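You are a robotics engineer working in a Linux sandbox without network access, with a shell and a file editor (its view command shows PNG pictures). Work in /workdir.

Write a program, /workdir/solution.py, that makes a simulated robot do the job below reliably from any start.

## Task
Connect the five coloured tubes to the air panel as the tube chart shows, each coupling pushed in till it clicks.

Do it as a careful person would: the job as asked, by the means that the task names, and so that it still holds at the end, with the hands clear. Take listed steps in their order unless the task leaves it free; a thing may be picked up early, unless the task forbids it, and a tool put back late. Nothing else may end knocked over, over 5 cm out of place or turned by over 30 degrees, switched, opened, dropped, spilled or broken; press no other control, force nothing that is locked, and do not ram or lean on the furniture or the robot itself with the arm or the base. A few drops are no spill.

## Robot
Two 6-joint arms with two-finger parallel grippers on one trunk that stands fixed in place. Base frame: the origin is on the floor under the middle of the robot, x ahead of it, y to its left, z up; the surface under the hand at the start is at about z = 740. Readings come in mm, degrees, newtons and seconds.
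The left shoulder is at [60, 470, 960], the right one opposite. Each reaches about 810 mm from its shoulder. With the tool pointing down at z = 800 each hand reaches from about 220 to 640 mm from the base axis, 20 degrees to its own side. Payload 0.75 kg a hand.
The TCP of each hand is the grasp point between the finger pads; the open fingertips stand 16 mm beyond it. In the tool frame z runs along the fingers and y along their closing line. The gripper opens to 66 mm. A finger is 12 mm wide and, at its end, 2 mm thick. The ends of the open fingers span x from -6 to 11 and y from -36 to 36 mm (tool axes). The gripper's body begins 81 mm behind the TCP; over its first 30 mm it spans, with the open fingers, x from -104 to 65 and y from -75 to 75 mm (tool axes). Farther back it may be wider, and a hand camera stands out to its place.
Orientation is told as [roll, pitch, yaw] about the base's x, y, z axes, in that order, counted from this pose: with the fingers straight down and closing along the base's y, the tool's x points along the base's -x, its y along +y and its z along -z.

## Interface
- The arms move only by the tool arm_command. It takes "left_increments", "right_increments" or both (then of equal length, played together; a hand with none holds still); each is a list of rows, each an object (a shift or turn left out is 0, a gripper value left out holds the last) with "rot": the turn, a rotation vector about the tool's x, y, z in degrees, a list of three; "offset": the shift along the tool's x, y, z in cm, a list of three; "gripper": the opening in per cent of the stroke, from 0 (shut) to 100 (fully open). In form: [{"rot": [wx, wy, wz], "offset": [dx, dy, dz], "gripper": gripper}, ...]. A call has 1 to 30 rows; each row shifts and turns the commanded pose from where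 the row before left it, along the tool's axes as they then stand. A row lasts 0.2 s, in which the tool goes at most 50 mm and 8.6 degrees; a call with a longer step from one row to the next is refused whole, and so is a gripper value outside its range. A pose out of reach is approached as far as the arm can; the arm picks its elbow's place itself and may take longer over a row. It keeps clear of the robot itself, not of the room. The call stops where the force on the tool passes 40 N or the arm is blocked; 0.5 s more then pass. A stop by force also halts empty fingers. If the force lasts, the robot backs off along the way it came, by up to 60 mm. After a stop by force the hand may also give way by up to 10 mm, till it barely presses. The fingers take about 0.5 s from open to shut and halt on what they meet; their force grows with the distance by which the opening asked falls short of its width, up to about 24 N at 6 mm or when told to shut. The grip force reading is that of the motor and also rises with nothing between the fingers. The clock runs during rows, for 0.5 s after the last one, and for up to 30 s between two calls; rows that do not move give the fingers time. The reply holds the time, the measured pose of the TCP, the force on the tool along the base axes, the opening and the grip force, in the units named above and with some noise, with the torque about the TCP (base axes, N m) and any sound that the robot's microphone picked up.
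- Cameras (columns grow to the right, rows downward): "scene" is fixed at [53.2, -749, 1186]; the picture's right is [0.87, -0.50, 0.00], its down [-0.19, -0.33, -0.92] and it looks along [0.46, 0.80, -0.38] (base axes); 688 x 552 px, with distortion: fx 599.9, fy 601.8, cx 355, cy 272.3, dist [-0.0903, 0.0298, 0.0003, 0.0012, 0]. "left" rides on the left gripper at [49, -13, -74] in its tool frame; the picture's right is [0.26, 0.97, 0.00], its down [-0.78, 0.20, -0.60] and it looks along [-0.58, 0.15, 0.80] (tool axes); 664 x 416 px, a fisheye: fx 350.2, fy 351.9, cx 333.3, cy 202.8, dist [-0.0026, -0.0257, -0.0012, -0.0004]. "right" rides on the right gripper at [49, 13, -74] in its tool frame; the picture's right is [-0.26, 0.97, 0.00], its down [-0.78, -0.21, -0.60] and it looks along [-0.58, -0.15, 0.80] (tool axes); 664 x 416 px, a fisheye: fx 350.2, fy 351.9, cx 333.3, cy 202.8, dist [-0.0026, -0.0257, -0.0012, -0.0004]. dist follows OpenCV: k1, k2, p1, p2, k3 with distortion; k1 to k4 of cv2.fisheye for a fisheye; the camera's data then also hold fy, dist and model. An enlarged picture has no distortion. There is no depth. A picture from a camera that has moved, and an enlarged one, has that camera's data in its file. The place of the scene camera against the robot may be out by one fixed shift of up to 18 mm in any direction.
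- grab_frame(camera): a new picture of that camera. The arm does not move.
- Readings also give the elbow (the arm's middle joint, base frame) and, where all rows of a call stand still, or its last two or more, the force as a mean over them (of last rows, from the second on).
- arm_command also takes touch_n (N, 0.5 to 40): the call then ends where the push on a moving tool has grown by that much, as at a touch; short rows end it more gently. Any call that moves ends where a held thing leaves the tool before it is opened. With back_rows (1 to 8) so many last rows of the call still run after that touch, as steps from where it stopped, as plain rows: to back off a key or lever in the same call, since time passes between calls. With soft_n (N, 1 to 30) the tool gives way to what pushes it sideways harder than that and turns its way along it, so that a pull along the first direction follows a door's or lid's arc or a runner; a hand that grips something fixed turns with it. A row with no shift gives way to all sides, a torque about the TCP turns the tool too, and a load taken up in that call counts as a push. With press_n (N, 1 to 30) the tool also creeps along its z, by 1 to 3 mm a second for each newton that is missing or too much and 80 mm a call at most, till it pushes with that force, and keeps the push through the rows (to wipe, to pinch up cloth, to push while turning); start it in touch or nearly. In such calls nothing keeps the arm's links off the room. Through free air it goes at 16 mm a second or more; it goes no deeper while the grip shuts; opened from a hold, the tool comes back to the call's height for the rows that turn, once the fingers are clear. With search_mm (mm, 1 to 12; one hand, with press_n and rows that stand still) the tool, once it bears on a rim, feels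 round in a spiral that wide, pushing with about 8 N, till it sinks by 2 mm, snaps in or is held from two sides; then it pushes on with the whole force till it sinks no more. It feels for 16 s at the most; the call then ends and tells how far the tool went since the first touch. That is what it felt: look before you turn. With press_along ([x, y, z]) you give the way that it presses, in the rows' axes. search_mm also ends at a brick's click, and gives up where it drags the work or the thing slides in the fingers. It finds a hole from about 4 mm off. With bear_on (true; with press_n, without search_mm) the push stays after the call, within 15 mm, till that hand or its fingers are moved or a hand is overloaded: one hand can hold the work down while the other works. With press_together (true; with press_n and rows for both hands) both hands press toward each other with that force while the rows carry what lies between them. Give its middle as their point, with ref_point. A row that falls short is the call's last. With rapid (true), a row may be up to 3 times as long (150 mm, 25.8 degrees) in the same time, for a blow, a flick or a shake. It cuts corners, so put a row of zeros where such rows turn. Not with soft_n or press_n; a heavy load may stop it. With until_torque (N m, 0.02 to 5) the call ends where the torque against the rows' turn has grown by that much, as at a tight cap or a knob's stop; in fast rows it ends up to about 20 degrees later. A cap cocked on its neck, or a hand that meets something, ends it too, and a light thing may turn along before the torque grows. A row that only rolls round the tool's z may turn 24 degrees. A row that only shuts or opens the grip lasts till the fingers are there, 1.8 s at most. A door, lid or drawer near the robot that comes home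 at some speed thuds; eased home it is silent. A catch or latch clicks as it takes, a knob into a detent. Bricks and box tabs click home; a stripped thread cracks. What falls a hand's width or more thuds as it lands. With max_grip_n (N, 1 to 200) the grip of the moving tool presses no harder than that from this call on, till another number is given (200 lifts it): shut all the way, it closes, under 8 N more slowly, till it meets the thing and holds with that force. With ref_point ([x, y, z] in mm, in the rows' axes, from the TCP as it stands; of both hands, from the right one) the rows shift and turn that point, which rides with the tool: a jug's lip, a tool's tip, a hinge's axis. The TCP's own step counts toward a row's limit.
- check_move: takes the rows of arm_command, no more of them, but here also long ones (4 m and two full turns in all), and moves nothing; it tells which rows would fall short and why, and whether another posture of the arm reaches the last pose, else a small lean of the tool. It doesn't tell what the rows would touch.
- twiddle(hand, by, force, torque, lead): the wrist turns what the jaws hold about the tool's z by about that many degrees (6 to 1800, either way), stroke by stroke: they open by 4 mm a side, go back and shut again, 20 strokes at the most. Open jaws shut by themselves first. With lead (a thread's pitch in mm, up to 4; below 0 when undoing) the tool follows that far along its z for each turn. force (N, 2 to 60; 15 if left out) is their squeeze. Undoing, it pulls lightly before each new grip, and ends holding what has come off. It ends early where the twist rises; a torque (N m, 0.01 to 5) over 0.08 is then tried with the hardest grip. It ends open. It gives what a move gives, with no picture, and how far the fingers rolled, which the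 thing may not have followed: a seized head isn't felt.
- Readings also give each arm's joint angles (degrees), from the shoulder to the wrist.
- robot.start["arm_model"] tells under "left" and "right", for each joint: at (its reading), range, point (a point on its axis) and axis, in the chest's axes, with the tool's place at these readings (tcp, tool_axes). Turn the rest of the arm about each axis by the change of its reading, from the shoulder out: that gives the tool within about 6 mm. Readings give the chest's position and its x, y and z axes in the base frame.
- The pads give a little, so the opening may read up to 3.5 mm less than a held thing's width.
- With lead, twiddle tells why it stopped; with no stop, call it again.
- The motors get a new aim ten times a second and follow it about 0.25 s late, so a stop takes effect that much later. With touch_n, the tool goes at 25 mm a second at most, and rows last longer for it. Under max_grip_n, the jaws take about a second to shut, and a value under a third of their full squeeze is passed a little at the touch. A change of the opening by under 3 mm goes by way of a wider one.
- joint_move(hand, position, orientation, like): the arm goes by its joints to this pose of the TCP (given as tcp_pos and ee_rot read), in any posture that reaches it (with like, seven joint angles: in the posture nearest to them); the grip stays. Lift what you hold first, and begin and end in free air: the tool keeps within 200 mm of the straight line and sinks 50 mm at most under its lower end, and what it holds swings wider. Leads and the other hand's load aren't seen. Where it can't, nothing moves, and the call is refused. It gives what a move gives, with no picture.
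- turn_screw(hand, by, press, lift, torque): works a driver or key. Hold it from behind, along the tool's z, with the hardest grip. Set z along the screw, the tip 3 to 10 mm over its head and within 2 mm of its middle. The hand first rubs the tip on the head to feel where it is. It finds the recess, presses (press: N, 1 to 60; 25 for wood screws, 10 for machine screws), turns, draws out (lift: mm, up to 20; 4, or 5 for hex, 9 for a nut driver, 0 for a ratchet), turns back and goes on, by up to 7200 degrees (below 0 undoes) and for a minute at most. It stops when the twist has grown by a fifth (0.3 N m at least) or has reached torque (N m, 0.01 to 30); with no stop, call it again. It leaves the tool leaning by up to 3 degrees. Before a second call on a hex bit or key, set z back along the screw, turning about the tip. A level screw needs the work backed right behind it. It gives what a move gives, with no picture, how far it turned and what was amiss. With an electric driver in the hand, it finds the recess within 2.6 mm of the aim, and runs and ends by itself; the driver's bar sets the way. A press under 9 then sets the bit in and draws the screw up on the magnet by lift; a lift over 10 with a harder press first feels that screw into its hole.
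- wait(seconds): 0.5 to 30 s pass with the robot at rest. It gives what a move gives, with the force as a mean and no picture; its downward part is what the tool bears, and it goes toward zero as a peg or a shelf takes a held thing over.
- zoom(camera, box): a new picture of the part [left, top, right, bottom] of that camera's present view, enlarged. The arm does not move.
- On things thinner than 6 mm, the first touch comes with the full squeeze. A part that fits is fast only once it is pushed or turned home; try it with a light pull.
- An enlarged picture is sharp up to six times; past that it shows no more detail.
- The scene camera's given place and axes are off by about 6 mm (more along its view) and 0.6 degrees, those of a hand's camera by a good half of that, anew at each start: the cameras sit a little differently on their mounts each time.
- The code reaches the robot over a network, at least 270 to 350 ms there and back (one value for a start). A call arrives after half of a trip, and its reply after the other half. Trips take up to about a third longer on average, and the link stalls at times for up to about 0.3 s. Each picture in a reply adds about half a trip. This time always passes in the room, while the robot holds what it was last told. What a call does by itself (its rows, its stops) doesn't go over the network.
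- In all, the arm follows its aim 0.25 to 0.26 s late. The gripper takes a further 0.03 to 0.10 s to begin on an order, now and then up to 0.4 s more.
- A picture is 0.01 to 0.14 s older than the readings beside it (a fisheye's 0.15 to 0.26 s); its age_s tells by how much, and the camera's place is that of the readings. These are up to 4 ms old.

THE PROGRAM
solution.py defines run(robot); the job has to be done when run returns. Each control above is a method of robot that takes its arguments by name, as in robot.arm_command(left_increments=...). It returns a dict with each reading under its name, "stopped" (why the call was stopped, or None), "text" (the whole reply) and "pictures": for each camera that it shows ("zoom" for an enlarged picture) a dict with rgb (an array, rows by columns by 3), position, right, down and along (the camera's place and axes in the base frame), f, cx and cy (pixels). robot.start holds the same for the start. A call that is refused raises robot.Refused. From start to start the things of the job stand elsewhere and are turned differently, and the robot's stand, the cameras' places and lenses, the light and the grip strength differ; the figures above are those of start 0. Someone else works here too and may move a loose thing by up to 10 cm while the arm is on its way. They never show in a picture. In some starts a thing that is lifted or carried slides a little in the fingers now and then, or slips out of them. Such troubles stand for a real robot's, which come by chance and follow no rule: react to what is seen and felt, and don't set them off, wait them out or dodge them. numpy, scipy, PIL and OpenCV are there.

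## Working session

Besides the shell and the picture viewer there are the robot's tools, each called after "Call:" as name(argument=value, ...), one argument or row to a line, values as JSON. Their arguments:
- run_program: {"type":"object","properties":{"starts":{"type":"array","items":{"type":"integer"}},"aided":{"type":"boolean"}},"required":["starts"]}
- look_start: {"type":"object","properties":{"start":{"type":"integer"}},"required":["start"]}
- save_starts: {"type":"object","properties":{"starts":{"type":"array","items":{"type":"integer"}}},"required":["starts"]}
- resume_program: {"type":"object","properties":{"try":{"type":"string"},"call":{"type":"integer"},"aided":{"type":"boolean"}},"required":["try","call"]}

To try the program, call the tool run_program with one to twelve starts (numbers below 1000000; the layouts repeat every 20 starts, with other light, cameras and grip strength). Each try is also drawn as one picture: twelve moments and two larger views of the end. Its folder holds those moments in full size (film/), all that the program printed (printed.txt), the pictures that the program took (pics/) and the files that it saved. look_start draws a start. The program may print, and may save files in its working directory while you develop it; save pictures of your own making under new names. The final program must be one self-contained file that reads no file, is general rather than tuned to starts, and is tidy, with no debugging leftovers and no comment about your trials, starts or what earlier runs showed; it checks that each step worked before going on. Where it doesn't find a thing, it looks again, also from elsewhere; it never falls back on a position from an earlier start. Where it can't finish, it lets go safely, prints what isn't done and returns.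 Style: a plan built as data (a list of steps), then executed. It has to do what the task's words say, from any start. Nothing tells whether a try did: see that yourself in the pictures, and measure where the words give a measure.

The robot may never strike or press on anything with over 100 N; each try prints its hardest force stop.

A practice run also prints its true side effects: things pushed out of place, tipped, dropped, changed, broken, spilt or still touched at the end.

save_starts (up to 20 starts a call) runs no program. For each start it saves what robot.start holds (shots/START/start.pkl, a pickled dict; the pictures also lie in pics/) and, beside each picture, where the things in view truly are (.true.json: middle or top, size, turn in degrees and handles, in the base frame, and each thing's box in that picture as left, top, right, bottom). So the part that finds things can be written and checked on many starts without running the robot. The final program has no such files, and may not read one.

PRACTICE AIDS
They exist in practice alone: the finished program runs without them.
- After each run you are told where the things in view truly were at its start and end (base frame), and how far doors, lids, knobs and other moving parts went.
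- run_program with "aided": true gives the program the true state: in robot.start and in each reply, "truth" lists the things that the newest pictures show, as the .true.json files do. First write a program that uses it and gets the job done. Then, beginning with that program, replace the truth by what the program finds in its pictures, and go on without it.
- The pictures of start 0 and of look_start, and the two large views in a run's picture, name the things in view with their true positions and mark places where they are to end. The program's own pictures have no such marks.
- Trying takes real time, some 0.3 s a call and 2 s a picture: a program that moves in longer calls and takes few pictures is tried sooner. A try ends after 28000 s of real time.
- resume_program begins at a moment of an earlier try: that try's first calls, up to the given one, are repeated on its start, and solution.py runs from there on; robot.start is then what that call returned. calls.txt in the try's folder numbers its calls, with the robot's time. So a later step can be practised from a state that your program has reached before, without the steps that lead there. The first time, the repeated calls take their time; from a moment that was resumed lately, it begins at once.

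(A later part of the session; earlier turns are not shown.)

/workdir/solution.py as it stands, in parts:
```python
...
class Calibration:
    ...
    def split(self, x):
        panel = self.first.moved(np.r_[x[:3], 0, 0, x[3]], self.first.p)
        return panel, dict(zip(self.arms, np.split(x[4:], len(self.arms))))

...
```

```bash
cd /workdir && cat src/40_arm.py dev/rec.py dev/exp1.py dev/off.py
```

```text
# ---------------------------------------------------------------- the arms

class Chain:
    """An arm's kinematics, from the model that the robot gives."""

    def __init__(self, start, hand):
        model = start["arm_model"][hand]
        chest = Pose(np.array(start["chest position"], float), np.array(start["chest axes"], float).T)
        self.joints = [i for i, axis in enumerate(model["axis"]) if np.linalg.norm(axis) > 0.5]
        self.zero = np.radians(model["at"])[self.joints]
        self.limits = np.radians(model["range"])[self.joints].T
        self.points = chest.at(model["point"])[self.joints]
        self.axes = unit(np.array(model["axis"], float)[self.joints] @ chest.R.T)
        self.tool = chest @ Pose(np.array(model["tcp"], float), Rotation.from_matrix(np.array(model["tool_axes"]).T).as_matrix())
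        self.shoulder, elbow, wrist = self.points[[1, 2, 4]]
        self.upper, self.fore, self.hand = np.linalg.norm([elbow - self.shoulder, wrist - elbow, self.tool.p - wrist], axis=1)

    def forward(self, q):
        """The tool's pose and Jacobian."""
        R, t, points, axes = np.eye(3), np.zeros(3), [], []
        for point, axis, angle in zip(self.points, self.axes, q - self.zero):
            points.append(R @ point + t)
            axes.append(R @ axis)
            R = R @ turn(axis * angle)
            t = points[-1] - R @ point
        tool = Pose(t, R) @ self.tool
        return tool, np.vstack([np.cross(axes, tool.p - np.array(points)).T, np.transpose(axes)])

    def inverse(self, pose, q):
        """The joint angles, near q, that come closest to the pose."""
        lever = np.repeat([1.0, 200.0], 3)
        for _ in range(40):
            tool, J = self.forward(q)
            miss = np.r_[pose.p - tool.p, turn_of(pose.R @ tool.R.T)] * lever
            if np.abs(miss).max() < 0.02:
                break
            J = J * lever[:, None]
            step = np.linalg.solve(J.T @ J + 25 * np.eye(6), J.T @ miss)
            q = np.clip(q + step * min(1, 0.3 / np.abs(step).max()), *self.limits)
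        return q

    def strain(self, pose):
        """0 for an easy pose, growing as the elbow or the wrist gets straight; infinite out of reach."""
        wrist = pose.p - self.hand * pose.R[:, 2]
        span = np.linalg.norm(wrist - self.shoulder)
        spare = self.upper + self.fore - span
        if spare < 12 or span < 230:
            return np.inf
        out = (wrist - self.shoulder) / span
        angle = math.acos((self.upper ** 2 + span ** 2 - self.fore ** 2) / (2 * self.upper * span))
        elbow = self.shoulder + self.upper * (out * math.cos(angle) + unit(Z - out * out[2]) * math.sin(angle))
        forearm = unit(wrist - elbow)
        bend = math.degrees(math.acos(min(1, forearm @ pose.R[:, 2])))
        if bend > 118 or np.cross(forearm, pose.R[:, 2]) @ np.cross(Z, out) < 0.17:
            return np.inf
        return float(2 * ramp(spare, 45, 12) ** 2 + 2 * ramp(bend, 30, 10) ** 2)


class Arm:
    """Moves one hand to true poses: it allows for the joints' offsets and for their friction."""

    # Spread of the unknowns: joint offsets, sag of shoulder and elbow, shift and turn of the camera.
    SPREAD = np.r_[np.radians([1, 1, 1, 3, 3, 3, 0.3, 0.3]), 3, 3, 3, np.radians([0.4, 0.4, 0.4])]

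    def __init__(self, robot, hand):
        self.robot, self.hand, self.side = robot, hand, SIDES[hand]
        self.chain = Chain(robot.start, hand)
        self.mount = self.chain.tool.inverse() @ Picture(robot.start["pictures"][hand]).pose
        self.errors = np.zeros(len(self.SPREAD))
        self.band = np.radians([0.25, 0.8, 0.5, 0.5, 0.4, 0.35])
        self.play = np.zeros(6)
        self.fingers = None
        self.take(robot.start)

    def take(self, reply):
        self.reply = reply
        angles = Rotation.from_euler("xyz", reply[self.hand + "_ee_rot"], degrees=True)
        pose = Pose(np.array(reply[self.hand + "_tcp_pos"], float), angles.as_matrix() @ DOWN)
        self.q = self.chain.inverse(pose, np.radians(reply[self.hand + "_joint angles"])[self.chain.joints])
        self.width = reply[self.hand + "_grip_width"]

    def offsets(self, q, errors):
        levers = self.chain.forward(q)[1][2, 1:3] / 300
        return errors[:6] + np.r_[0, errors[6:8] * levers, 0, 0, 0]

    def tool_at(self, q, errors):
        return self.chain.forward(q + self.offsets(q, errors))[0]

    def lens(self, errors):
        """The camera's pose in the tool's frame."""
        return self.mount.moved(errors[8:], self.mount.p)

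    @property
    def pose(self):
        return self.tool_at(self.q, self.errors)

    def command(self, rows, **options):
        reply = self.robot.arm_command(**{self.hand + "_increments": rows}, **options)
        self.take(reply)
        return reply

    def go(self, *targets, step=30.0, opening=None, **options):
        """Move through the targets on straight lines. Gives the reply."""
        for target in targets:
            start = self.pose
            count = max(np.linalg.norm(target.p - start.p) / step, np.linalg.norm(turn_of(target.R @ start.R.T)) / 0.085)
            poses = [start.toward(target, (k + 1) / math.ceil(count + 1e-6)) for k in range(math.ceil(count + 1e-6))]
            for first in range(0, len(poses), 28):
                reply = self.follow(poses[first:first + 28], opening, options)
                if reply["stopped"]:
                    return reply
        return reply

    def follow(self, poses, opening, options):
        """One call through these poses. A joint is led by its friction band, the way that it moves."""
        first, q, stuck, play, rows = self.q, self.q, self.q, self.play, []
        last = self.chain.forward(q + play * self.band)[0]
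        for pose in poses:
            offsets = self.offsets(q, self.errors)
            q = self.chain.inverse(pose, q + offsets) - offsets
            moves = np.abs(q - stuck) > np.radians(0.06)
            play, stuck = np.where(moves, np.sign(q - stuck), play), np.where(moves, q, stuck)
            aim = self.chain.forward(q + play * self.band)[0]
            parts = math.ceil(max(np.linalg.norm(aim.p - last.p) / 49, np.linalg.norm(turn_of(last.R.T @ aim.R)) / 0.148, 0.1))
            for part in range(parts):
                goal = last.toward(aim, 1 / (parts - part))
                change, last = last.inverse() @ goal, goal
                rows.append({"offset": (change.p / 10).tolist(), "rot": np.degrees(turn_of(change.R)).tolist()})
        if opening is not None:
            rows[0]["gripper"] = 100 * opening / STROKE
        reply = self.command(rows[:30], **options)
        turned = (self.play * play < -0.9) & (np.abs(q - first) > np.radians(2)) & (np.abs(q - self.q) < np.radians(1))
        if not reply["stopped"] and not options:
            self.band = np.clip(self.band + 0.2 * turned * play * (q - self.q), np.radians(0.1), np.radians(1.3))
        self.play = play
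        return reply

    def grip(self, opening):
        return self.command([{"gripper": 100 * opening / STROKE}])

    def look(self, at=None, span=0.0):
        """A picture from this hand with its camera's true pose; enlarged to span mm round a point, if given."""
        if at is None:
            data = self.robot.grab_frame(camera=self.hand)["pictures"][self.hand]
        else:
            whole = Picture(self.robot.start["pictures"][self.hand])
            whole.pose = self.pose @ self.lens(self.errors)
            half = min(span / 2 * whole.scale(at), whole.size[1] / 2 - 1)
            middle = np.clip(whole.project(at), half, whole.size - 1 - half)
            box = [round(v) for v in (*(middle - half), *(middle + half))]
            data = self.robot.zoom(camera=self.hand, box=box)["pictures"]["zoom"]
        picture = Picture(data)
        picture.q = self.chain.inverse(picture.pose @ self.mount.inverse(), self.q)
        picture.tool = self.tool_at(picture.q, self.errors)
        picture.pose = picture.tool @ self.lens(self.errors)
        return picture


class Calibration:
    """The panel's pose and the arms' errors, fitted together to all camera fixes on the panel."""

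    SPREAD = np.array([15, 15, 1.5, math.radians(2)])
    SCATTER = np.diag(np.repeat([0.3, math.radians(0.1)], 3) ** 2)

    def __init__(self, arms, panel):
        self.arms, self.first, self.panel, self.fixes = arms, panel, panel, []
        self.x = np.zeros(len(self.SPREAD) + len(arms) * len(Arm.SPREAD))

    def split(self, x):
        panel = self.first.moved(np.r_[x[:3], 0, 0, x[3]], self.first.p)
        return panel, dict(zip(self.arms, np.split(x[4:], len(self.arms))))

    def add(self, arm, q, fix):
        whiten = np.linalg.cholesky(np.linalg.inv(np.linalg.inv(fix.information) + self.SCATTER)).T
        self.fixes.append((arm, q, self.panel.inverse() @ fix.pose, fix.pose.local(fix.pivot), whiten))

    def misses(self, x):
        panel, errors = self.split(x)
        rows = []
        for arm, q, seen, pivot, whiten in self.fixes:
            model, seen = arm.tool_at(q, errors[arm]) @ arm.lens(errors[arm]), panel @ seen
            rows.append(whiten @ np.r_[model.at(pivot) - seen.at(pivot), turn_of(model.R @ seen.R.T)])
        return np.concatenate(rows)

    def solve(self, softs=(30, 6, 3)):
        """Fit anew; gives how badly each fix agrees."""
        spread = np.r_[self.SPREAD, np.tile(Arm.SPREAD, len(self.arms))]
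        self.x, _, misses = fit(self.misses, self.x, spread, softs=softs)
        self.panel, errors = self.split(self.x)
        for arm in self.arms:
            arm.errors = errors[arm]
        return np.sqrt((misses.reshape(-1, 6) ** 2).mean(1))


import pickle, time, traceback
DBG = open("dbg.txt", "w")
np.set_printoptions(precision=1, suppress=True, linewidth=220)
NOTES = []
def dbg(*a):
    print(f"[{REC.n if REC else 0}]", *[f"{v:.2f}" if isinstance(v, (float, np.floating)) else v for v in a], file=DBG, flush=True)
def note(tag, picture=None, **kw):
    d = dict(tag=tag, n=REC.n, truth=REC.truth, **kw)
    if picture is not None:
        d.update(data={**picture.data, "rgb": cv2.imencode(".png", np.asarray(picture.data["rgb"]))[1]}, pose=tuple(picture.pose), hidden=np.packbits(picture.hidden),
                 tool=tuple(picture.tool) if hasattr(picture, "tool") else None, call=picture.call)
    NOTES.append(d)
REC = None
class Recorder:
    def __init__(self, robot):
        global REC
        REC = self; self.robot = robot; self.start = robot.start; self.Refused = robot.Refused; self.n = 0; self.truth = robot.start.get("truth"); self.t0 = time.time()
    def __getattr__(self, name):
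        f = getattr(self.robot, name)
        def call(**kw):
            r = f(**kw); self.n += 1
            if r.get("truth"): self.truth = r["truth"]
            extra = [l for l in r["text"].split("\n") if not l.startswith(("left", "right", "chest", "t:", "taken")) and "of its own" not in l]
            if extra: dbg("   TEXT", extra)
            return r
        return call
def truth(colour):
    out = []
    for t in REC.truth or []:
        if t["name"] == colour + " coupling":
            a, b = np.radians(t["yaw"] + 90), np.radians(t["tilt"]); d = np.array([np.cos(a) * np.sin(b), np.sin(a) * np.sin(b), np.cos(b)])
            out.append((np.array(t["centre"]), d))
    return out
_init = Picture.__init__
def _keep(self, data):
    _init(self, data); self.data = data; self.call = REC.n if REC else 0
Picture.__init__ = _keep
def finish():
    dbg("real time", time.time() - REC.t0, "cpu", time.process_time())
    pickle.dump(NOTES, open("notes.pkl", "wb"))

def calibrate(robot):
    arms = [Arm(robot, h) for h in SIDES]
    score, panel = spot_panel(Picture(robot.start["pictures"]["scene"]))
    dbg("panel", score, panel.p)
    cal = Calibration(arms, panel)
    for arm in arms: arm.go(Pose(np.array([330, arm.side * 400, 1000.]), tool_axes(0)))
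    for arm in arms:
        s = arm.side
        for k, (back, y, z, lean, roll, yaw) in enumerate([(130, 190, 130, 12, 0, 0), (90, 240, 90, 5, -12, -25), (75, 150, 75, 25, 5, 20), (70, 70, 80, 30, 22, -10), (140, 30, 100, 20, 5, 25), (150, 120, 70, 15, 15, -25)]):
            p = cal.panel.at([-back, 0, z]); p[1] = s * y + 0.5 * cal.panel.p[1]
            R = turn(Z * math.radians(-s * yaw)) @ tool_axes(lean, -s * roll)
            while not np.isfinite(arm.chain.strain(Pose(p, R))) and abs(p[1]) < 400:
                if np.linalg.norm(p - 200 * R[:, 2] - arm.chain.shoulder) > 500: p[1] += s * 10
                else: lean -= 3; R = turn(Z * math.radians(-s * yaw)) @ tool_axes(lean, -s * roll)
            arm.go(Pose(p, R)); e = arm.pose.p - p
            pic = arm.look()
            fix = fix_on_panel(pic, cal.panel, pic.tool.p, *((12, 3, 26) if k == 0 else (5, 2, 12)))
            note("cal", pic, panel=tuple(cal.panel))
            if fix:
                d = fix.pivot - pic.tool.p
                cal.add(arm, pic.q, fix); m = cal.solve()
                dbg(arm.hand, "ctl", e, "fix", d, np.degrees(turn_of(fix.pose.R @ pic.pose.R.T)), fix[3:], m.max(), np.degrees(arm.band))
            else: dbg(arm.hand, "no fix")
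        dbg(np.degrees(arm.errors[:8]), arm.errors[8:11], cal.panel.p)
        arm.go(Pose(np.array([330, arm.side * 400, 1000.]), tool_axes(0)))
    return arms, cal

def connect(arm, cal, colour, which, port, lean, roll, push):
    c, d = sorted(truth(colour), key=lambda t: -t[0][1])[which]
    d = unit(d * [1, 1, 0]) * np.sign(d[0])
    frame = along(c, d); R = frame.R @ tool_axes(lean)
    depth = (16 * math.cos(math.radians(lean)) + 5 * math.sin(math.radians(lean)) - 8) / math.cos(math.radians(lean))
    grasp = Pose(c - 3 * d - depth * R[:, 2], R)
    pre = grasp.shifted(-65 * R[:, 2])
    arm.go(pre.shifted(Z * 30), pre, opening=66)
    pic = arm.look(); note("pre", pic, colour=colour, panel=tuple(cal.panel))
    for k in spot_couplings(pic, colour, cal.panel): dbg("  spot", k.place - c, math.degrees(heading(k.axis) - heading(d)), k.score)
    pic = arm.look(c, 90); note("prezoom", pic, colour=colour, panel=tuple(cal.panel))
    arm.go(grasp.shifted(-14 * R[:, 2]), opening=34, step=15); dbg("  near", arm.pose.p - (grasp.p - 14 * R[:, 2]))
    arm.go(grasp.shifted(-3 * Z), step=5); dbg("  down", arm.pose.p - grasp.p, arm.reply[arm.hand + "_contact_force"])
    arm.grip(0); dbg("  width", arm.width)
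    held = arm.pose.inverse() @ frame; held = Pose(held.p * [1, 0, 1], held.R)
    arm.go(arm.pose.shifted(Z * 55 - 10 * d))
    panel = cal.panel
    def goal(gap, held, up=0.0):
        want = panel @ Pose(port_place(port) + [-gap - TIP, 0, up], np.eye(3))
        R = panel.R @ tool_axes(math.degrees(math.atan2(held.R[2, 0], -held.R[0, 0])), roll)
        return Pose(want.p - R @ held.p, R)
    arm.go(goal(55, held, 25), goal(50, held), goal(25, held), step=20)
    def measure(held):
        pic = arm.look(arm.pose.at(held.at([0, 0, 0])), 75)
        exp = pic.tool @ held
        pose, found = refine_coupling(pic, pic.colour(colour), exp, exp, (4, 1.5, 3, 0.15, 0.02))
        t = min(truth(colour), key=lambda t: np.linalg.norm(t[0] - exp.p))
        new = pic.tool.inverse() @ pose
        note("held", pic, colour=colour, held=tuple(held), panel=tuple(cal.panel), port=port)
        dbg("  held", new.p, "vs exp", new.p - held.p, "pitch", math.degrees(math.asin(pose.R[2, 0])), math.degrees(math.asin(t[1][2])), "err", pose.p - t[0], found)
        pic = arm.look(panel.at(port_place(port)), 90); note("port", pic, colour=colour, panel=tuple(cal.panel), port=port)
        fix = fix_on_panel(pic, panel, panel.at(port_place(port)), 1.5, 0.3)
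        dbg("  port", (fix.pivot - panel.at(port_place(port)), fix[3:]) if fix else None)
        return new
    held = measure(held)
    for gap in (14, 7, 1):
        arm.go(goal(gap, held), step=4)
        dbg("  gap", gap, panel.local((arm.pose @ held).at(X * TIP)) - port_place(port), arm.reply[arm.hand + "_contact_force"])
    push(arm, goal, held, lambda: (panel.local((arm.pose @ held).at(X * TIP)) - port_place(port), arm.reply[arm.hand + "_contact_force"], [panel.local(t[0]) + X * TIP - port_place(port) for t in truth(colour) if np.linalg.norm(panel.local(t[0]) - port_place(port)) < 35]))
    arm.grip(30)
    arm.go(arm.pose.shifted(-50 * arm.pose.R[:, 2]), step=15)
    arm.go(arm.pose.shifted(30 * Z), opening=66)
    pic = arm.look(); note("after", pic, colour=colour, panel=tuple(cal.panel))
    dbg("  after", [(panel.local(c), math.degrees(heading(d))) for c, d in truth(colour)])

def push_steps(arm, goal, held, state):
    arm.go(goal(-5, held), step=2); dbg("   push", *state())
    for k in range(9):
        r = arm.command([{"offset": (arm.pose.R.T @ X * 0.15).tolist()}] * 2); dbg("   push", *state())
        if "click" in r["text"] or r["stopped"]: break
    arm.play[:] = 0

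def run(robot):
    robot = Recorder(robot)
    try:
        arms, cal = calibrate(robot)
        connect(arms[0], cal, "blue", 0, 0, 20, 0, push_steps)
        connect(arms[0], cal, "blue", 1, 2, 28, -10, push_steps)
    finally:
        finish()
import glob,sys,pickle
sys.path.insert(0,'/workdir/dev'); from sheet import sheet
for _f in sorted(glob.glob('/workdir/src/[0-4]*.py')): exec(open(_f).read())
np.set_printoptions(precision=1,suppress=True,linewidth=220)
def notes(run): return pickle.load(open(f'/workdir/runs/{run}/notes.pkl','rb'))
def load(n):
    d=dict(n['data']); d['rgb']=cv2.imdecode(d['rgb'],1); p=Picture(d); p.raw=d['rgb']; p.pose=Pose(*n['pose'])
    p.hidden=np.unpackbits(n['hidden'])[:p.hidden.size].reshape(p.hidden.shape).astype(bool)
    if n.get('tool'): p.tool=Pose(*n['tool'])
    return p
def bgr(p,gain=1.0): return np.clip(p.raw[...,::-1]*gain,0,255).astype(np.uint8).copy()
def draw(im,p,pose,col=(0,255,0)):
    for uv in p.project(pose.at(outline(pose.local(p.pose.p))[0])): cv2.circle(im,tuple(uv.round().astype(int)),1,col,-1)
def true_of(n,colour):
    out=[]
    for t in n['truth'] or []:
        if t['name']==colour+' coupling':
            a,b=np.radians(t['yaw']+90),np.radians(t['tilt']); out.append((np.array(t['centre']),np.array([np.cos(a)*np.sin(b),np.sin(a)*np.sin(b),np.cos(b)])))
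    return out
```

```bash
cd /workdir && cat runs/008_start0/dbg.txt | cut -c1-260; ls runs/008_start0; cat dev/sheet.py
```

```text
[0] panel 17.72 [537.5 -60.  740. ]
[4] left ctl [ 1.8  0.6 -5.1] fix [-9.8 -6.9 -7. ] [-2.2  1.5 -0.8] (282, 99, 57) 0.04 [0.2 0.8 0.4 0.3 0.4 0.3]
[6] left ctl [-1.3  3.  -1.1] fix [ 1.  -2.9  4.8] [2.3 1.4 1.4] (16, 1, 6) 3.27 [0.2 0.8 0.4 0.3 0.4 0.3]
[8] left ctl [ 1.1 -1.4  1.5] fix [5.3 4.  1.3] [ 0.9 -1.5  0.8] (252, 109, 57) 3.72 [0.2 0.8 0.4 0.3 0.3 0.4]
[10] left ctl [-0.1  1.7 -0.5] fix [-2.6  2.5 -2.4] [ 0.1  0.4 -0.3] (357, 199, 64) 3.82 [0.2 0.8 0.4 0.4 0.3 0.5]
[12] left ctl [-0.7  0.5 -1. ] fix [ 0.7 -1.  -0.2] [-0.2 -0.3 -0.1] (380, 198, 46) 4.43 [0.2 0.8 0.4 0.4 0.3 0.5]
[14] left ctl [ 2.1 -0.7  1.1] fix [-1.8 -0.7  0.2] [-0.2  0.4 -0.1] (272, 166, 31) 6.23 [0.2 0.8 0.5 0.4 0.4 0.5]
[14] [ 0.  -0.3  0.4  3.7 -1.2 -3.2  0.1 -0.2] [-3.1  1.9  5.4] [540.1 -60.1 741.2]
[17] right ctl [-2.   0.7 -3.2] fix [-8.  -2.3  1.6] [ 1.1 -1.4 -3.5] (337, 116, 75) 6.38 [0.2 0.7 0.5 0.5 0.4 0.3]
[19] right ctl [ 0.9 -2.5 -0.8] fix [-0.6 -2.6 -0.8] [-0.2 -0.2 -0. ] (157, 40, 46) 6.40 [0.1 0.7 0.5 0.5 0.3 0.3]
[21] right ctl [-1.9  1.2 -0.6] fix [-0.2  1.1  1.6] [-0.   0.4 -0.1] (231, 131, 28) 6.40 [0.1 0.7 0.5 0.4 0.3 0.3]
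[23] right ctl [ 1.  -0.5  0.8] fix [ 0.  -0.1  0.1] [-0.   0.1 -0.1] (420, 217, 68) 6.44 [0.1 0.7 0.5 0.2 0.3 0.2]
[25] right ctl [ 0.7 -0.5 -0.6] fix [-0.7  0.2  0.9] [0.1 0.2 0. ] (413, 195, 64) 6.67 [0.1 0.7 0.5 0.2 0.3 0.2]
[27] right ctl [-0.2  1.1  0.2] fix [0.6 0.6 1. ] [0.1 0.3 0.1] (339, 201, 48) 6.69 [0.1 0.7 0.5 0.1 0.3 0.1]
[27] [ 0.7  0.  -0.  -1.  -1.   3.8  0.1  0. ] [-4.5  1.   1.6] [551.4 -49.2 741. ]
[31]   spot [ 1.1  0.2 -0.6] 0.19 1.00
[31]   spot [ -5.7 -78.6   1.4] -0.68 1.00
[33]   near [ 2.  -0.7  1.5]
[34]   down [ 0.  -0.9  1.6] [-9.1, 6.2, 9.3]
[35]    TEXT ['stops so far: 1, the hardest at 40 N', 'stopped in row 1 (left hand): the force on the tool passed its limit at 40 N (the readings are from after the stop); the commanded pose is now the measured one']
[35]   width 14.80
[36]    TEXT ['stops so far: 1, the hardest at 40 N']
[37]    TEXT ['stops so far: 1, the hardest at 40 N']
[38]    TEXT ['stops so far: 1, the hardest at 40 N']
[39]    TEXT ['stops so far: 1, the hardest at 40 N']
[40]   held [-0.4  0.  11.3] vs exp [0. 0. 0.] pitch -0.44 0.00 err [ 7.2 69.6 30.4] 0.00
[41]   port (array([-1. ,  0.5, -1.1]), (67, 40, 10))
[42]    TEXT ['stops so far: 1, the hardest at 40 N']
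[42]   gap 14 [-14.6   0.1  -0.8] [-3.8, 3.0, 0.8]
[43]    TEXT ['stops so far: 1, the hardest at 40 N']
[43]   gap 7 [-7.5 -1.4 -0.2] [-3.6, 2.5, 0.7]
[44]    TEXT ['stops so far: 1, the hardest at 40 N']
[44]   gap 1 [-0.4  0.7  0.9] [-4.2, 2.8, 1.4]
[45]    TEXT ['stops so far: 1, the hardest at 40 N']
[45]    push [ 5.1 -0.1  0.4] [-4.3, 3.0, 1.4] []
[46]    TEXT ['stops so far: 1, the hardest at 40 N']
[46]    push [ 7.2 -0.4 -0.3] [-4.1, 2.0, 0.6] []
[47]    TEXT ['stops so far: 1, the hardest at 40 N']
[47]    push [10.6 -0.4 -0.2] [-3.8, 1.9, -0.3] []
[48]    TEXT ['stops so far: 1, the hardest at 40 N']
[48]    push [13.2 -0.9 -0.2] [-3.9, 2.3, 0.6] []
[49]    TEXT ['stops so far: 1, the hardest at 40 N']
[49]    push [16.2 -0.4  0.2] [-3.5, 2.9, 1.4] []
[50]    TEXT ['stops so far: 1, the hardest at 40 N']
[50]    push [20.  -0.2  0.1] [-4.6, 3.5, 0.8] []
[51]    TEXT ['stops so far: 1, the hardest at 40 N']
[51]    push [22.1 -0.8 -0.1] [-4.4, 4.0, 0.8] []
[52]    TEXT ['stops so far: 1, the hardest at 40 N']
[52]    push [22.3 -1.  -0.1] [-9.7, 5.2, 3.6] []
[53]    TEXT ['stops so far: 1, the hardest at 40 N']
[53]    push [22.5 -1.4 -0.5] [-16.5, 9.6, 9.3] []
[54]    TEXT ['stops so far: 1, the hardest at 40 N']
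[54]    push [23.  -1.8 -0.5] [-21.0, 11.3, 11.7] []
[55]    TEXT ['stops so far: 1, the hardest at 40 N']
[56]    TEXT ['stops so far: 1, the hardest at 40 N']
[57]    TEXT ['stops so far: 1, the hardest at 40 N']
[58]   after [(array([-58.5, 178.5,   7. ]), -3.0000000000000004), (array([-65.9,  97.6,   7. ]), -4.0)]
[59]    TEXT ['stops so far: 1, the hardest at 40 N']
[60]    TEXT ['stops so far: 1, the hardest at 40 N']
[61]   spot [ 2.7  0.  -0.6] 0.30 1.00
[61]   spot [ 8.8 81.8 -0.2] 1.30 1.00
[61]   spot [-37.2  75.6   1.3] 182.99 0.52
[63]    TEXT ['stops so far: 1, the hardest at 40 N']
[63]   near [ 0.5 -1.6  0.3]
[64]    TEXT ['stops so far: 1, the hardest at 40 N']
[64]   down [-1.5 -3.2  1.8] [-8.7, 8.7, 11.2]
[65]    TEXT ['stops so far: 1, the hardest at 40 N']
[65]   width 14.80
[66]    TEXT ['stops so far: 1, the hardest at 40 N']
[67]    TEXT ['stops so far: 1, the hardest at 40 N']
[68]    TEXT ['stops so far: 1, the hardest at 40 N']
[69]    TEXT ['stops so far: 1, the hardest at 40 N']
[70]   held [-2.6  0.  10.7] vs exp [-2.   0.  -1.5] pitch -3.18 2.00 err [-1.1  0.3  1.6] 0.63
[71]   port (array([-0.3,  0.3, -0.7]), (48, 30, 7))
[72]    TEXT ['stops so far: 1, the hardest at 40 N']
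[72]   gap 14 [-12.9  -1.7   0.7] [-2.4, 3.5, 2.0]
[73]    TEXT ['stops so far: 1, the hardest at 40 N']
[73]   gap 7 [-8.4  1.7 -0.8] [-3.1, 3.0, 1.0]
[74]    TEXT ['stops so far: 1, the hardest at 40 N']
[74]   gap 1 [-1.3 -0.1 -0.5] [-4.4, 3.5, 1.6]
[75]    TEXT ['stops so far: 1, the hardest at 40 N']
[75]    push [ 2.1 -1.1  0.2] [-6.5, 5.2, 2.9] [array([ 3.8, -1.2, -1. ])]
[76]    TEXT ['stops so far: 1, the hardest at 40 N']
[76]    push [ 3.8 -1.3 -1.4] [-8.7, 7.2, 2.7] [array([ 4.8, -1.2, -2. ])]
[77]    TEXT ['stops so far: 1, the hardest at 40 N']
[77]    push [ 5.1 -2.  -2.6] [-12.0, 9.3, 3.3] [array([ 5.8, -2.2, -3. ])]
[78]    TEXT ['stops so far: 1, the hardest at 40 N']
[78]    push [ 5.6 -2.7 -4.2] [-15.3, 11.3, 5.8] [array([ 5.8, -2.2, -4. ])]
[79]    TEXT ['stops so far: 1, the hardest at 40 N']
[79]    push [ 6.2 -2.7 -5.3] [-16.9, 12.0, 6.2] [array([ 6.8, -2.2, -5. ])]
[80]    TEXT ['stops so far: 1, the hardest at 40 N']
[80]    push [ 6.5 -2.9 -6.2] [-19.5, 14.6, 8.5] [array([ 6.8, -2.2, -5. ])]
[81]    TEXT ['stops so far: 1, the hardest at 40 N']
[81]    push [ 7.2 -3.4 -7.1] [-23.0, 15.9, 7.7] [array([ 6.8, -3.2, -6. ])]
[82]    TEXT ['stops so far: 1, the hardest at 40 N']
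[82]    push [ 8.4 -3.6 -8.5] [-24.0, 16.9, 9.0] [array([ 7.8, -3.2, -6. ])]
[83]    TEXT ['stops so far: 1, the hardest at 40 N']
[83]    push [10.4 -4.  -9.6] [-25.7, 17.6, 8.0] [array([ 7.8, -3.2, -6. ])]
[84]    TEXT ['stops so far: 1, the hardest at 40 N']
[84]    push [ 12.6  -3.9 -10.1] [-25.6, 16.9, 8.1] [array([ 7.8, -3.2, -6. ])]
[85]    TEXT ['stops so far: 1, the hardest at 40 N']
[86]    TEXT ['stops so far: 1, the hardest at 40 N']
[87]    TEXT ['stops so far: 1, the hardest at 40 N']
[88]   after [(array([-32.3, 215.4,   7. ]), 6.000000000000001), (array([-18.7, 135.3,  37. ]), 0.9999999999999998)]
[88] real time 88.72 cpu 5.48
calls.txt
dbg.txt
film
film.png
notes.pkl
pics
printed.txt
solution.py
import sys, cv2, numpy as np, glob
def sheet(ims, cols=2, w=None, out='v/a.png'):
    if w: ims=[cv2.resize(i,(w,round(i.shape[0]*w/i.shape[1])),interpolation=cv2.INTER_AREA) for i in ims]
    W=max(i.shape[1] for i in ims); rows=[]
    for k in range(0,len(ims),cols):
        row=ims[k:k+cols]; H=max(i.shape[0] for i in row)
        row=[cv2.copyMakeBorder(i,0,H-i.shape[0],0,W-i.shape[1],cv2.BORDER_CONSTANT) for i in row]
        while len(row)<cols: row.append(np.zeros((H,W,3),np.uint8))
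        rows.append(np.hstack(row))
    cv2.imwrite(out,np.vstack(rows))
if __name__=='__main__':
    cols,w=int(sys.argv[1]),int(sys.argv[2])
    ims=[]
    for f in sys.argv[3:]:
        i=cv2.imread(f); cv2.putText(i,f.split('/')[-1][:-4],(5,20),0,0.6,(0,255,255),2); ims.append(i)
    sheet(ims,cols,w or None)
```

View /workdir/start0/pics/000_scene.png

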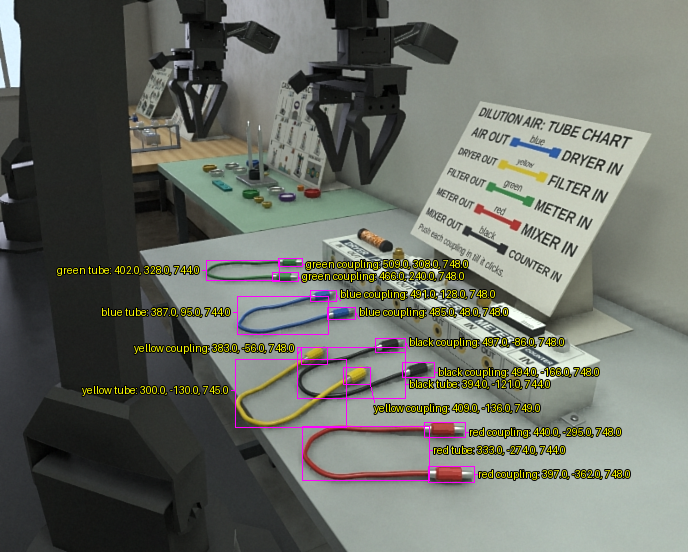

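View /workdir/v/a.png

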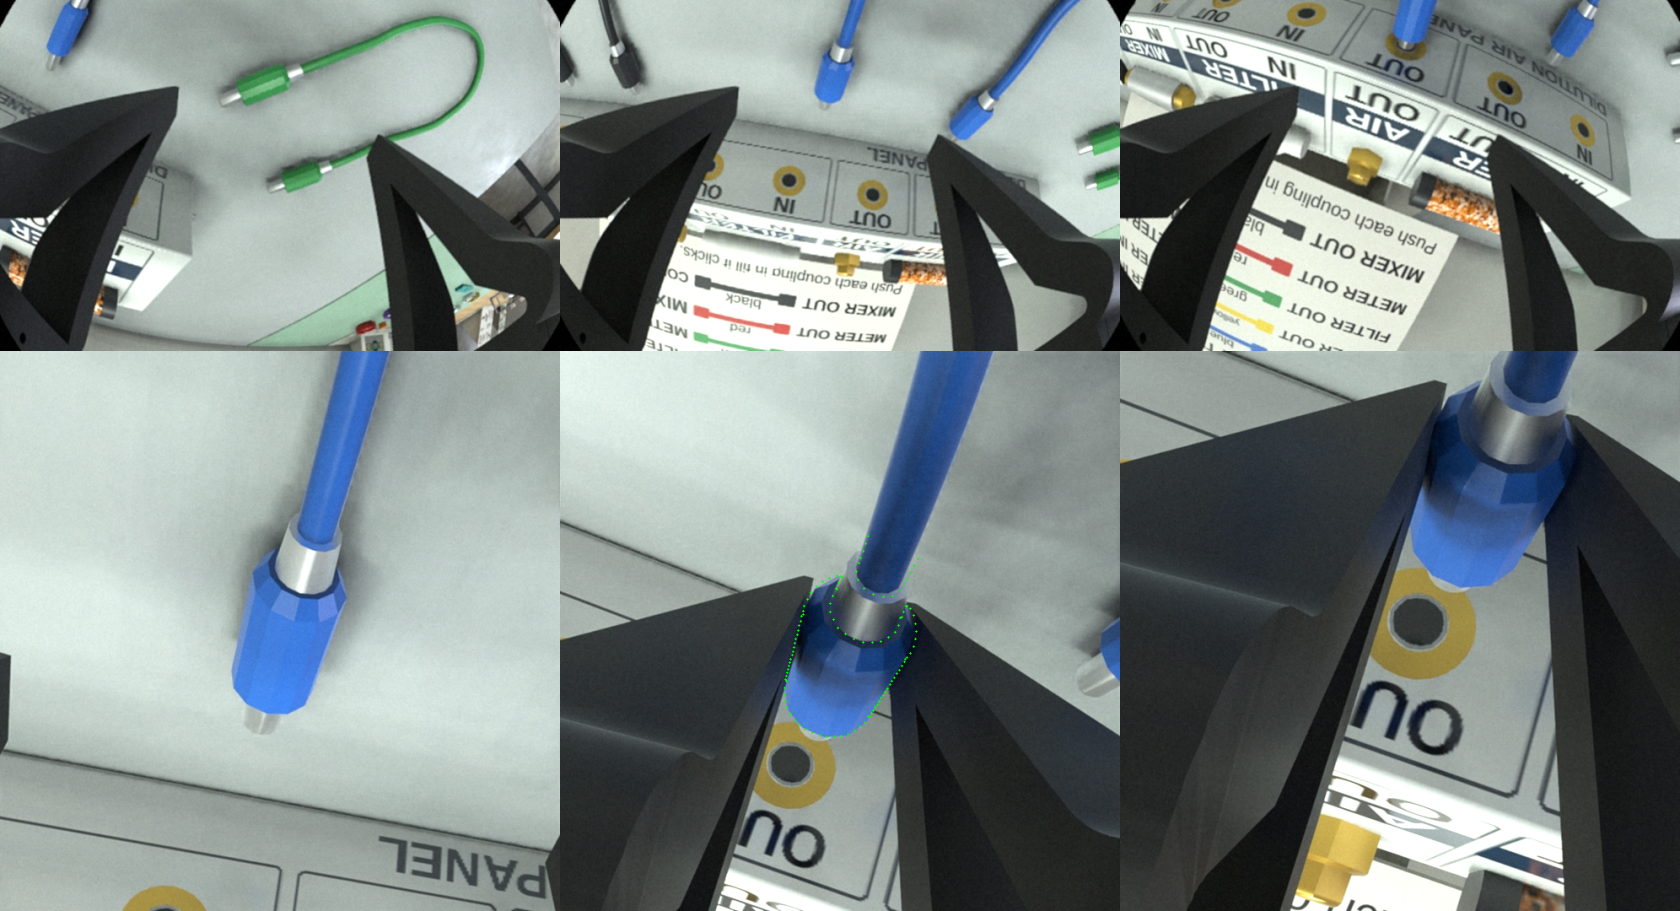

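```bash
cd /workdir && sed -n 70,78p runs/008_start0/calls.txt | cut -c1-200; cat > dev/push1.py <<'EOF'
import numpy as np
from scipy.spatial.transform import Rotation
np.set_printoptions(precision=1, suppress=True, linewidth=200)
MODE = "B"
def run(robot):
    def pose(r):
        return np.array(r["left_tcp_pos"]), Rotation.from_euler("xyz", r["left_ee_rot"], degrees=True).as_matrix() @ np.diag([-1., 1, -1])
    p0, R0 = pose(robot.start)
    # true tool axes: lean 28, roll -10
    Rt = Rotation.from_rotvec([np.radians(-10), 0, 0]).as_matrix() @ Rotation.from_rotvec([0, -np.radians(28), 0]).as_matrix() @ np.diag([-1., 1, -1])
    d = R0.T @ np.array([1., 0, 0])
    def show(tag, r):
        p, R = pose(r)
        ex = [l for l in r["text"].split("\n") if not l.startswith(("left", "right", "chest", "taken", "stops so far")) and "of its own" not in l]
        print(tag, p - p0, np.degrees(Rotation.from_matrix(R @ R0.T).as_rotvec()), r["left_contact_force"], r["left_wrist_torque"], ex)
    def tr():
        r = robot.grab_frame(camera="left")
        print([(t["centre"], t["yaw"], t["tilt"]) for t in r["truth"] if t["name"] == "blue coupling"])
    tr()
    for n in (6, 10, 14, 18, 22):
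        kw = dict(press_n=n, press_along=d.tolist())
        if MODE == "B": kw["soft_n"] = 1
        if MODE == "C": kw["search_mm"] = 3
        r = robot.arm_command(left_increments=[{}] * 10, **kw); show(n, r); tr()
        if "click" in r["text"]: break
EOF
cp dev/push1.py solution.py
```

```text
70 109.1 s zoom
71 109.9 s zoom
72 111.5 s arm_command
73 112.8 s arm_command
74 114.1 s arm_command
75 115.8 s arm_command
76 117.1 s arm_command
77 118.4 s arm_command
78 119.7 s arm_command
```

Call:
resume_program(
  try="008_start0",
  call=74,
  aided=true,
)

```text
start 0: the program ran to its end; ended at 132 s after 11 calls; force stops 1, the hardest at 40 N; side effects: al blue tube b is still touched; picture: runs/009_start0/film.png
truly, at the start (base frame, mm): blue tube middle [387.0, 95.0, 744.0]; blue coupling middle [491.0, 128.0, 748.0], turned -94.0 degrees; blue coupling middle [485.0, 48.0, 748.0], turned -94.0 degrees; yellow tube middle [300.0, -130.0, 745.0]; yellow coupling middle [383.0, -56.0, 748.0], turned -70.0 degrees; yellow coupling middle [409.0, -136.0, 749.0], turned -72.0 degrees; green tube middle [402.0, 328.0, 744.0]; green coupling middle [509.0, 308.0, 748.0], turned -122.0 degrees; green coupling middle [466.0, 240.0, 748.0], turned -122.0 degrees; red tube middle [333.0, -274.0, 744.0]; red coupling middle [440.0, -295.0, 748.0], turned -123.0 degrees; red coupling middle [397.0, -362.0, 748.0], turned -123.0 degrees; black tube middle [394.0, -121.0, 744.0]; black coupling middle [497.0, -86.0, 748.0], turned -93.0 degrees; black coupling middle [494.0, -166.0, 748.0], turned -93.0 degrees
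truly, at the end (base frame, mm): blue tube middle [425.0, 116.0, 750.0]; blue coupling middle [516.0, 165.0, 748.0], turned -87.0 degrees; blue coupling middle [534.0, 87.0, 776.0], turned -93.0 degrees; yellow tube middle [300.0, -130.0, 745.0]; yellow coupling middle [383.0, -56.0, 748.0], turned -70.0 degrees; yellow coupling middle [409.0, -136.0, 749.0], turned -72.0 degrees; green tube middle [402.0, 328.0, 744.0]; green coupling middle [509.0, 308.0, 748.0], turned -122.0 degrees; green coupling middle [466.0, 240.0, 748.0], turned -122.0 degrees; red tube middle [333.0, -274.0, 744.0]; red coupling middle [440.0, -295.0, 748.0], turned -123.0 degrees; red coupling middle [397.0, -362.0, 748.0], turned -123.0 degrees; black tube middle [394.0, -121.0, 744.0]; black coupling middle [497.0, -86.0, 748.0], turned -93.0 degrees; black coupling middle [494.0, -166.0, 748.0], turned -93.0 degrees; tube chart middle [806.0, -18.0, 903.0], turned -96.0 degrees
[([513.0, 163.0, 748.0], -88.0, 90), ([526.0, 88.0, 778.0], -89.0, 91)]
6 [ 4.  -1.3 -1.1] [ 0.2  0.5 -0.2] [-9.3, 5.1, 2.2] [-0.02, -0.07, 0.01] ['t: 117.6']
[([515.0, 165.0, 748.0], -86.0, 90), ([530.0, 87.0, 778.0], -89.0, 95)]
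10 [ 6.9 -1.7 -2.6] [ 0.5  1.3 -0.5] [-16.7, 9.4, 4.0] [-0.01, -0.05, 0.1] ['t: 121.0']
[([515.0, 165.0, 748.0], -87.0, 90), ([533.0, 87.0, 777.0], -90.0, 98)]
14 [ 7.5 -1.2 -2.7] [ 0.6  1.9 -1.2] [-13.4, 3.1, 1.7] [0.22, 0.12, 0.21] ['t: 124.3']
[([515.0, 165.0, 748.0], -87.0, 90), ([533.0, 87.0, 777.0], -91.0, 98)]
18 [ 8.9 -1.1 -4. ] [ 0.9  2.8 -2.3] [-26.5, 11.6, 4.0] [0.03, 0.09, 0.13] ['t: 127.8']
[([516.0, 165.0, 748.0], -87.0, 90), ([534.0, 87.0, 776.0], -92.0, 100)]
22 [10.  -0.8 -5.1] [ 0.9  3.1 -3.1] [-19.3, 2.3, 1.7] [0.22, 0.31, 0.16] ['t: 131.2']
[([516.0, 165.0, 748.0], -87.0, 90), ([534.0, 87.0, 776.0], -93.0, 102)]
```

View /workdir/runs/009_start0/film.png

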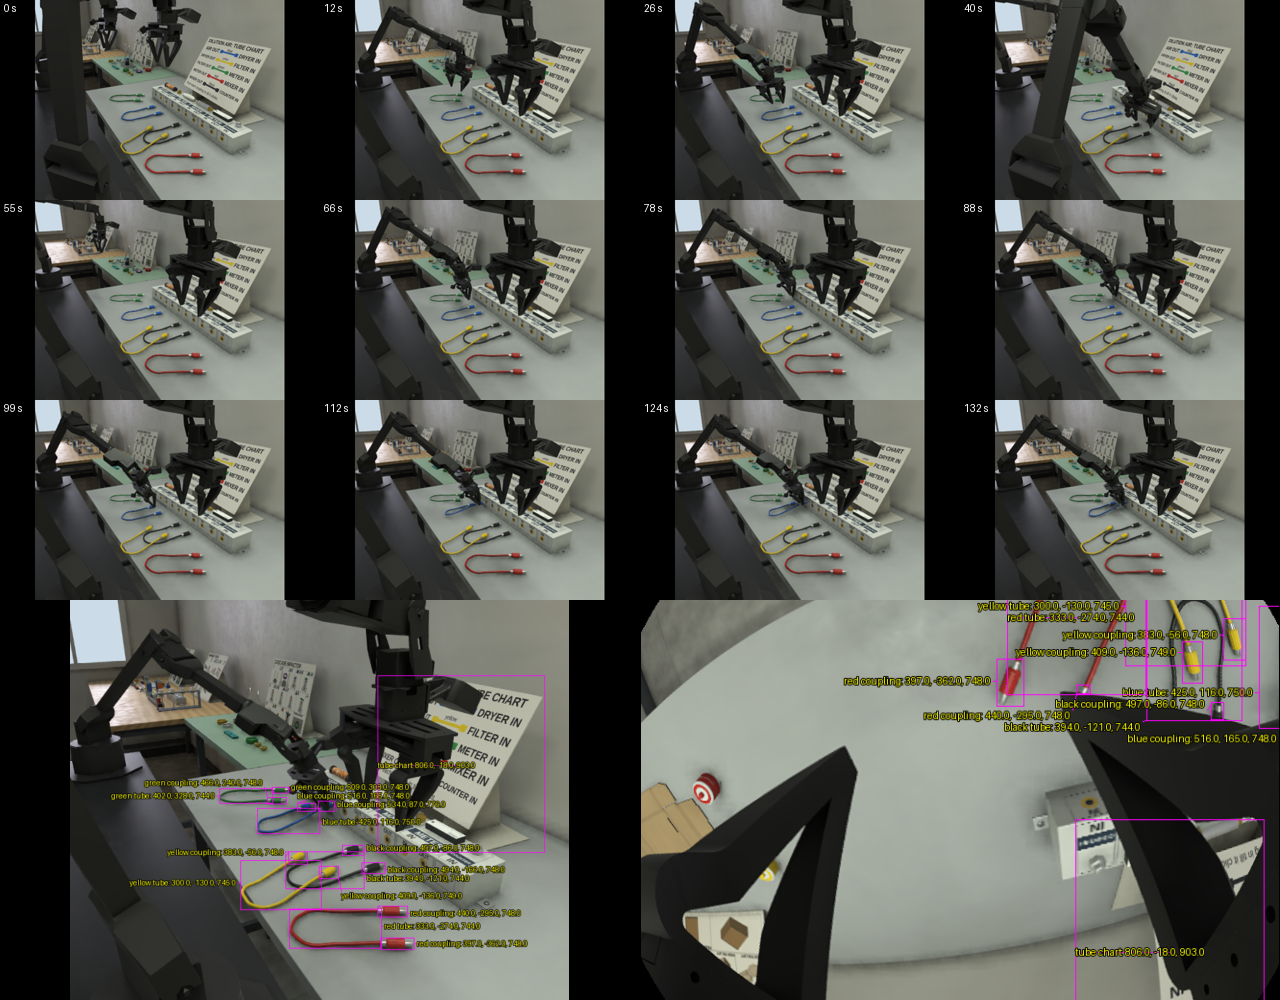

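```bash
cd /workdir && cat > dev/push2.py <<'EOF'
import numpy as np, pickle
from scipy.spatial.transform import Rotation
np.set_printoptions(precision=1, suppress=True, linewidth=200)
def run(robot):
    log = [({k: v for k, v in robot.start.items() if k != "pictures"}, None)]
    print(list(robot.start))
    def pose(r):
        return np.array(r["left_tcp_pos"]), Rotation.from_euler("xyz", r["left_ee_rot"], degrees=True).as_matrix() @ np.diag([-1., 1, -1])
    p0, R0 = pose(robot.start)
    def show(tag, r):
        p, R = pose(r)
        ex = [l for l in r["text"].split("\n") if not l.startswith(("left", "right", "chest", "taken", "stops so far", "t:")) and "of its own" not in l]
        t = robot.grab_frame(camera="left")["truth"]
        t = min([(t["centre"], t["yaw"], t["tilt"]) for t in t if t["name"] == "blue coupling"], key=lambda t: t[0][1])
        print(tag, p - p0, np.degrees(Rotation.from_matrix(R @ R0.T).as_rotvec()), r["left_contact_force"], *t, ex)
    r = robot.start
    line = p0 + [0, 0.3, 1.8]
    for k in range(22):
        p, R = pose(r)
        e = line - p; e[0] = 0 if k < 1 else 1.5
        w = Rotation.from_matrix(R0 @ R.T).as_rotvec() * 0.5
        rows = [{"offset": (R.T @ e / 20).tolist(), "rot": np.degrees(R.T @ w / 2).tolist()}] * 2
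        r = robot.arm_command(left_increments=rows); show(k, r)
        log.append(({k: v for k, v in r.items() if k != "pictures"}, rows))
        if "click" in r["text"] or r["stopped"]: break
    pickle.dump(log, open("log.pkl", "wb"))
EOF
cp dev/push2.py solution.py
```

```text
(no output)
```

Call:
resume_program(
  try="008_start0",
  call=74,
  aided=true,
)

```text
start 0: the program ran to its end; ended at 154 s after 44 calls; force stops 0; side effects: al blue tube b is still touched; picture: runs/010_start0/film.png
truly, at the start (base frame, mm): blue tube middle [387.0, 95.0, 744.0]; blue coupling middle [491.0, 128.0, 748.0], turned -94.0 degrees; blue coupling middle [485.0, 48.0, 748.0], turned -94.0 degrees; yellow tube middle [300.0, -130.0, 745.0]; yellow coupling middle [383.0, -56.0, 748.0], turned -70.0 degrees; yellow coupling middle [409.0, -136.0, 749.0], turned -72.0 degrees; green tube middle [402.0, 328.0, 744.0]; green coupling middle [509.0, 308.0, 748.0], turned -122.0 degrees; green coupling middle [466.0, 240.0, 748.0], turned -122.0 degrees; red tube middle [333.0, -274.0, 744.0]; red coupling middle [440.0, -295.0, 748.0], turned -123.0 degrees; red coupling middle [397.0, -362.0, 748.0], turned -123.0 degrees; black tube middle [394.0, -121.0, 744.0]; black coupling middle [497.0, -86.0, 748.0], turned -93.0 degrees; black coupling middle [494.0, -166.0, 748.0], turned -93.0 degrees
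truly, at the end (base frame, mm): blue tube middle [425.0, 117.0, 758.0]; blue coupling middle [516.0, 167.0, 748.0], turned -86.0 degrees; blue coupling middle [534.0, 87.0, 780.0], turned -90.0 degrees; yellow tube middle [300.0, -130.0, 745.0]; yellow coupling middle [383.0, -56.0, 748.0], turned -70.0 degrees; yellow coupling middle [409.0, -136.0, 749.0], turned -72.0 degrees; green tube middle [402.0, 328.0, 744.0]; green coupling middle [509.0, 308.0, 748.0], turned -122.0 degrees; green coupling middle [466.0, 240.0, 748.0], turned -122.0 degrees; red tube middle [333.0, -274.0, 744.0]; red coupling middle [440.0, -295.0, 748.0], turned -123.0 degrees; red coupling middle [397.0, -362.0, 748.0], turned -123.0 degrees; black tube middle [394.0, -121.0, 744.0]; black coupling middle [497.0, -86.0, 748.0], turned -93.0 degrees; black coupling middle [494.0, -166.0, 748.0], turned -93.0 degrees; tube chart middle [806.0, -18.0, 903.0], turned -96.0 degrees
['stopped', 'text', 't', 'left_tcp_pos', 'left_ee_rot', 'left_contact_force', 'left_wrist_torque', 'left_grip_width', 'left_grasp_force', 'left_joint angles', 'left_elbow', 'right_tcp_pos', 'right_ee_rot', 'right_contact_force', 'right_wrist_torque', 'right_grip_width', 'right_grasp_force', 'right_joint angles', 'right_elbow', "left joints allow a turn about the tool's z of", 'chest position', 'chest axes', 'stops so far', 'truth', 'pictures', 'arm_model']
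0 [ 0.3 -0.2  0.5] [0. 0. 0.] [-3.6, 4.0, -0.5] [526.0, 87.0, 779.0] -89.0 91 []
1 [0.3 0.1 0.3] [ 0.2  0.1 -0.2] [-3.0, 2.7, 0.6] [526.0, 88.0, 778.0] -89.0 91 []
2 [ 0.8 -0.6  1.1] [ 0.2  0.2 -0.2] [-2.3, 2.4, -1.4] [527.0, 87.0, 779.0] -90.0 91 []
3 [ 0.9 -0.7  1.3] [-0.   0.4  0.1] [-3.5, 0.2, -2.5] [527.0, 87.0, 780.0] -89.0 91 []
4 [ 1.3 -0.8  1.3] [-0.   0.2  0.1] [-2.2, -1.1, -2.0] [528.0, 87.0, 780.0] -89.0 91 []
5 [ 1.7 -0.3  1.3] [ 0.2  0.1 -0.2] [-3.4, 1.4, -1.2] [528.0, 87.0, 779.0] -90.0 92 []
6 [ 2.  -0.2  1.2] [ 0.2  0.1 -0.4] [-3.5, 0.3, 0.0] [528.0, 87.0, 779.0] -90.0 92 []
7 [ 2.4 -0.3  1.2] [ 0.2  0.1 -0.4] [-3.9, -0.2, -3.6] [529.0, 87.0, 780.0] -90.0 91 []
8 [ 2.8 -0.5  1.2] [-0.1 -0.  -0.2] [-3.5, -0.6, -1.9] [529.0, 87.0, 779.0] -90.0 91 []
9 [ 3.  -0.3  1.2] [-0.   0.2 -0.5] [-5.9, 1.5, 0.3] [529.0, 87.0, 779.0] -90.0 91 []
10 [ 3.3 -0.3  1.3] [-0.1  0.3 -0.5] [-8.5, 3.7, 0.5] [530.0, 87.0, 780.0] -90.0 91 []
11 [ 3.5 -0.5  1.6] [-0.3  0.2  0. ] [-6.8, 2.0, -2.9] [530.0, 87.0, 780.0] -90.0 91 []
12 [ 3.6 -0.7  1.5] [-0.1  0.1 -0.1] [-8.4, 4.1, -2.4] [530.0, 87.0, 780.0] -90.0 91 []
13 [ 4.8 -0.3  1.7] [-0.   0.1 -0.2] [-7.1, 2.7, -2.2] [531.0, 87.0, 780.0] -90.0 91 []
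14 [ 5.2 -0.5  1.5] [ 0.  -0.  -0.3] [-6.1, 3.0, -2.7] [532.0, 87.0, 780.0] -90.0 91 []
15 [ 5.5 -0.6  1.5] [ 0.  -0.  -0.2] [-8.9, 3.6, -3.0] [532.0, 87.0, 780.0] -90.0 91 []
16 [ 6.  -0.5  1.6] [ 0.1  0.1 -0.2] [-9.6, 4.0, -3.0] [532.0, 87.0, 780.0] -90.0 90 []
17 [ 6.5 -0.5  1.7] [ 0.2  0.1 -0.1] [-9.8, 3.4, -2.2] [533.0, 87.0, 780.0] -90.0 90 []
18 [ 6.8 -0.7  1.7] [0.2 0.1 0.1] [-12.5, 4.6, -1.3] [533.0, 87.0, 780.0] -90.0 90 []
19 [ 7.1 -0.6  1.7] [ 0.2  0.2 -0. ] [-12.4, 4.4, 0.6] [533.0, 87.0, 780.0] -90.0 90 []
20 [ 7.5 -0.6  1.8] [ 0.2  0.2 -0.1] [-13.2, 4.3, 0.1] [534.0, 87.0, 780.0] -90.0 90 []
21 [ 7.8 -0.6  1.7] [ 0.2  0.1 -0.1] [-13.4, 3.9, -0.2] [534.0, 87.0, 780.0] -90.0 90 []
```

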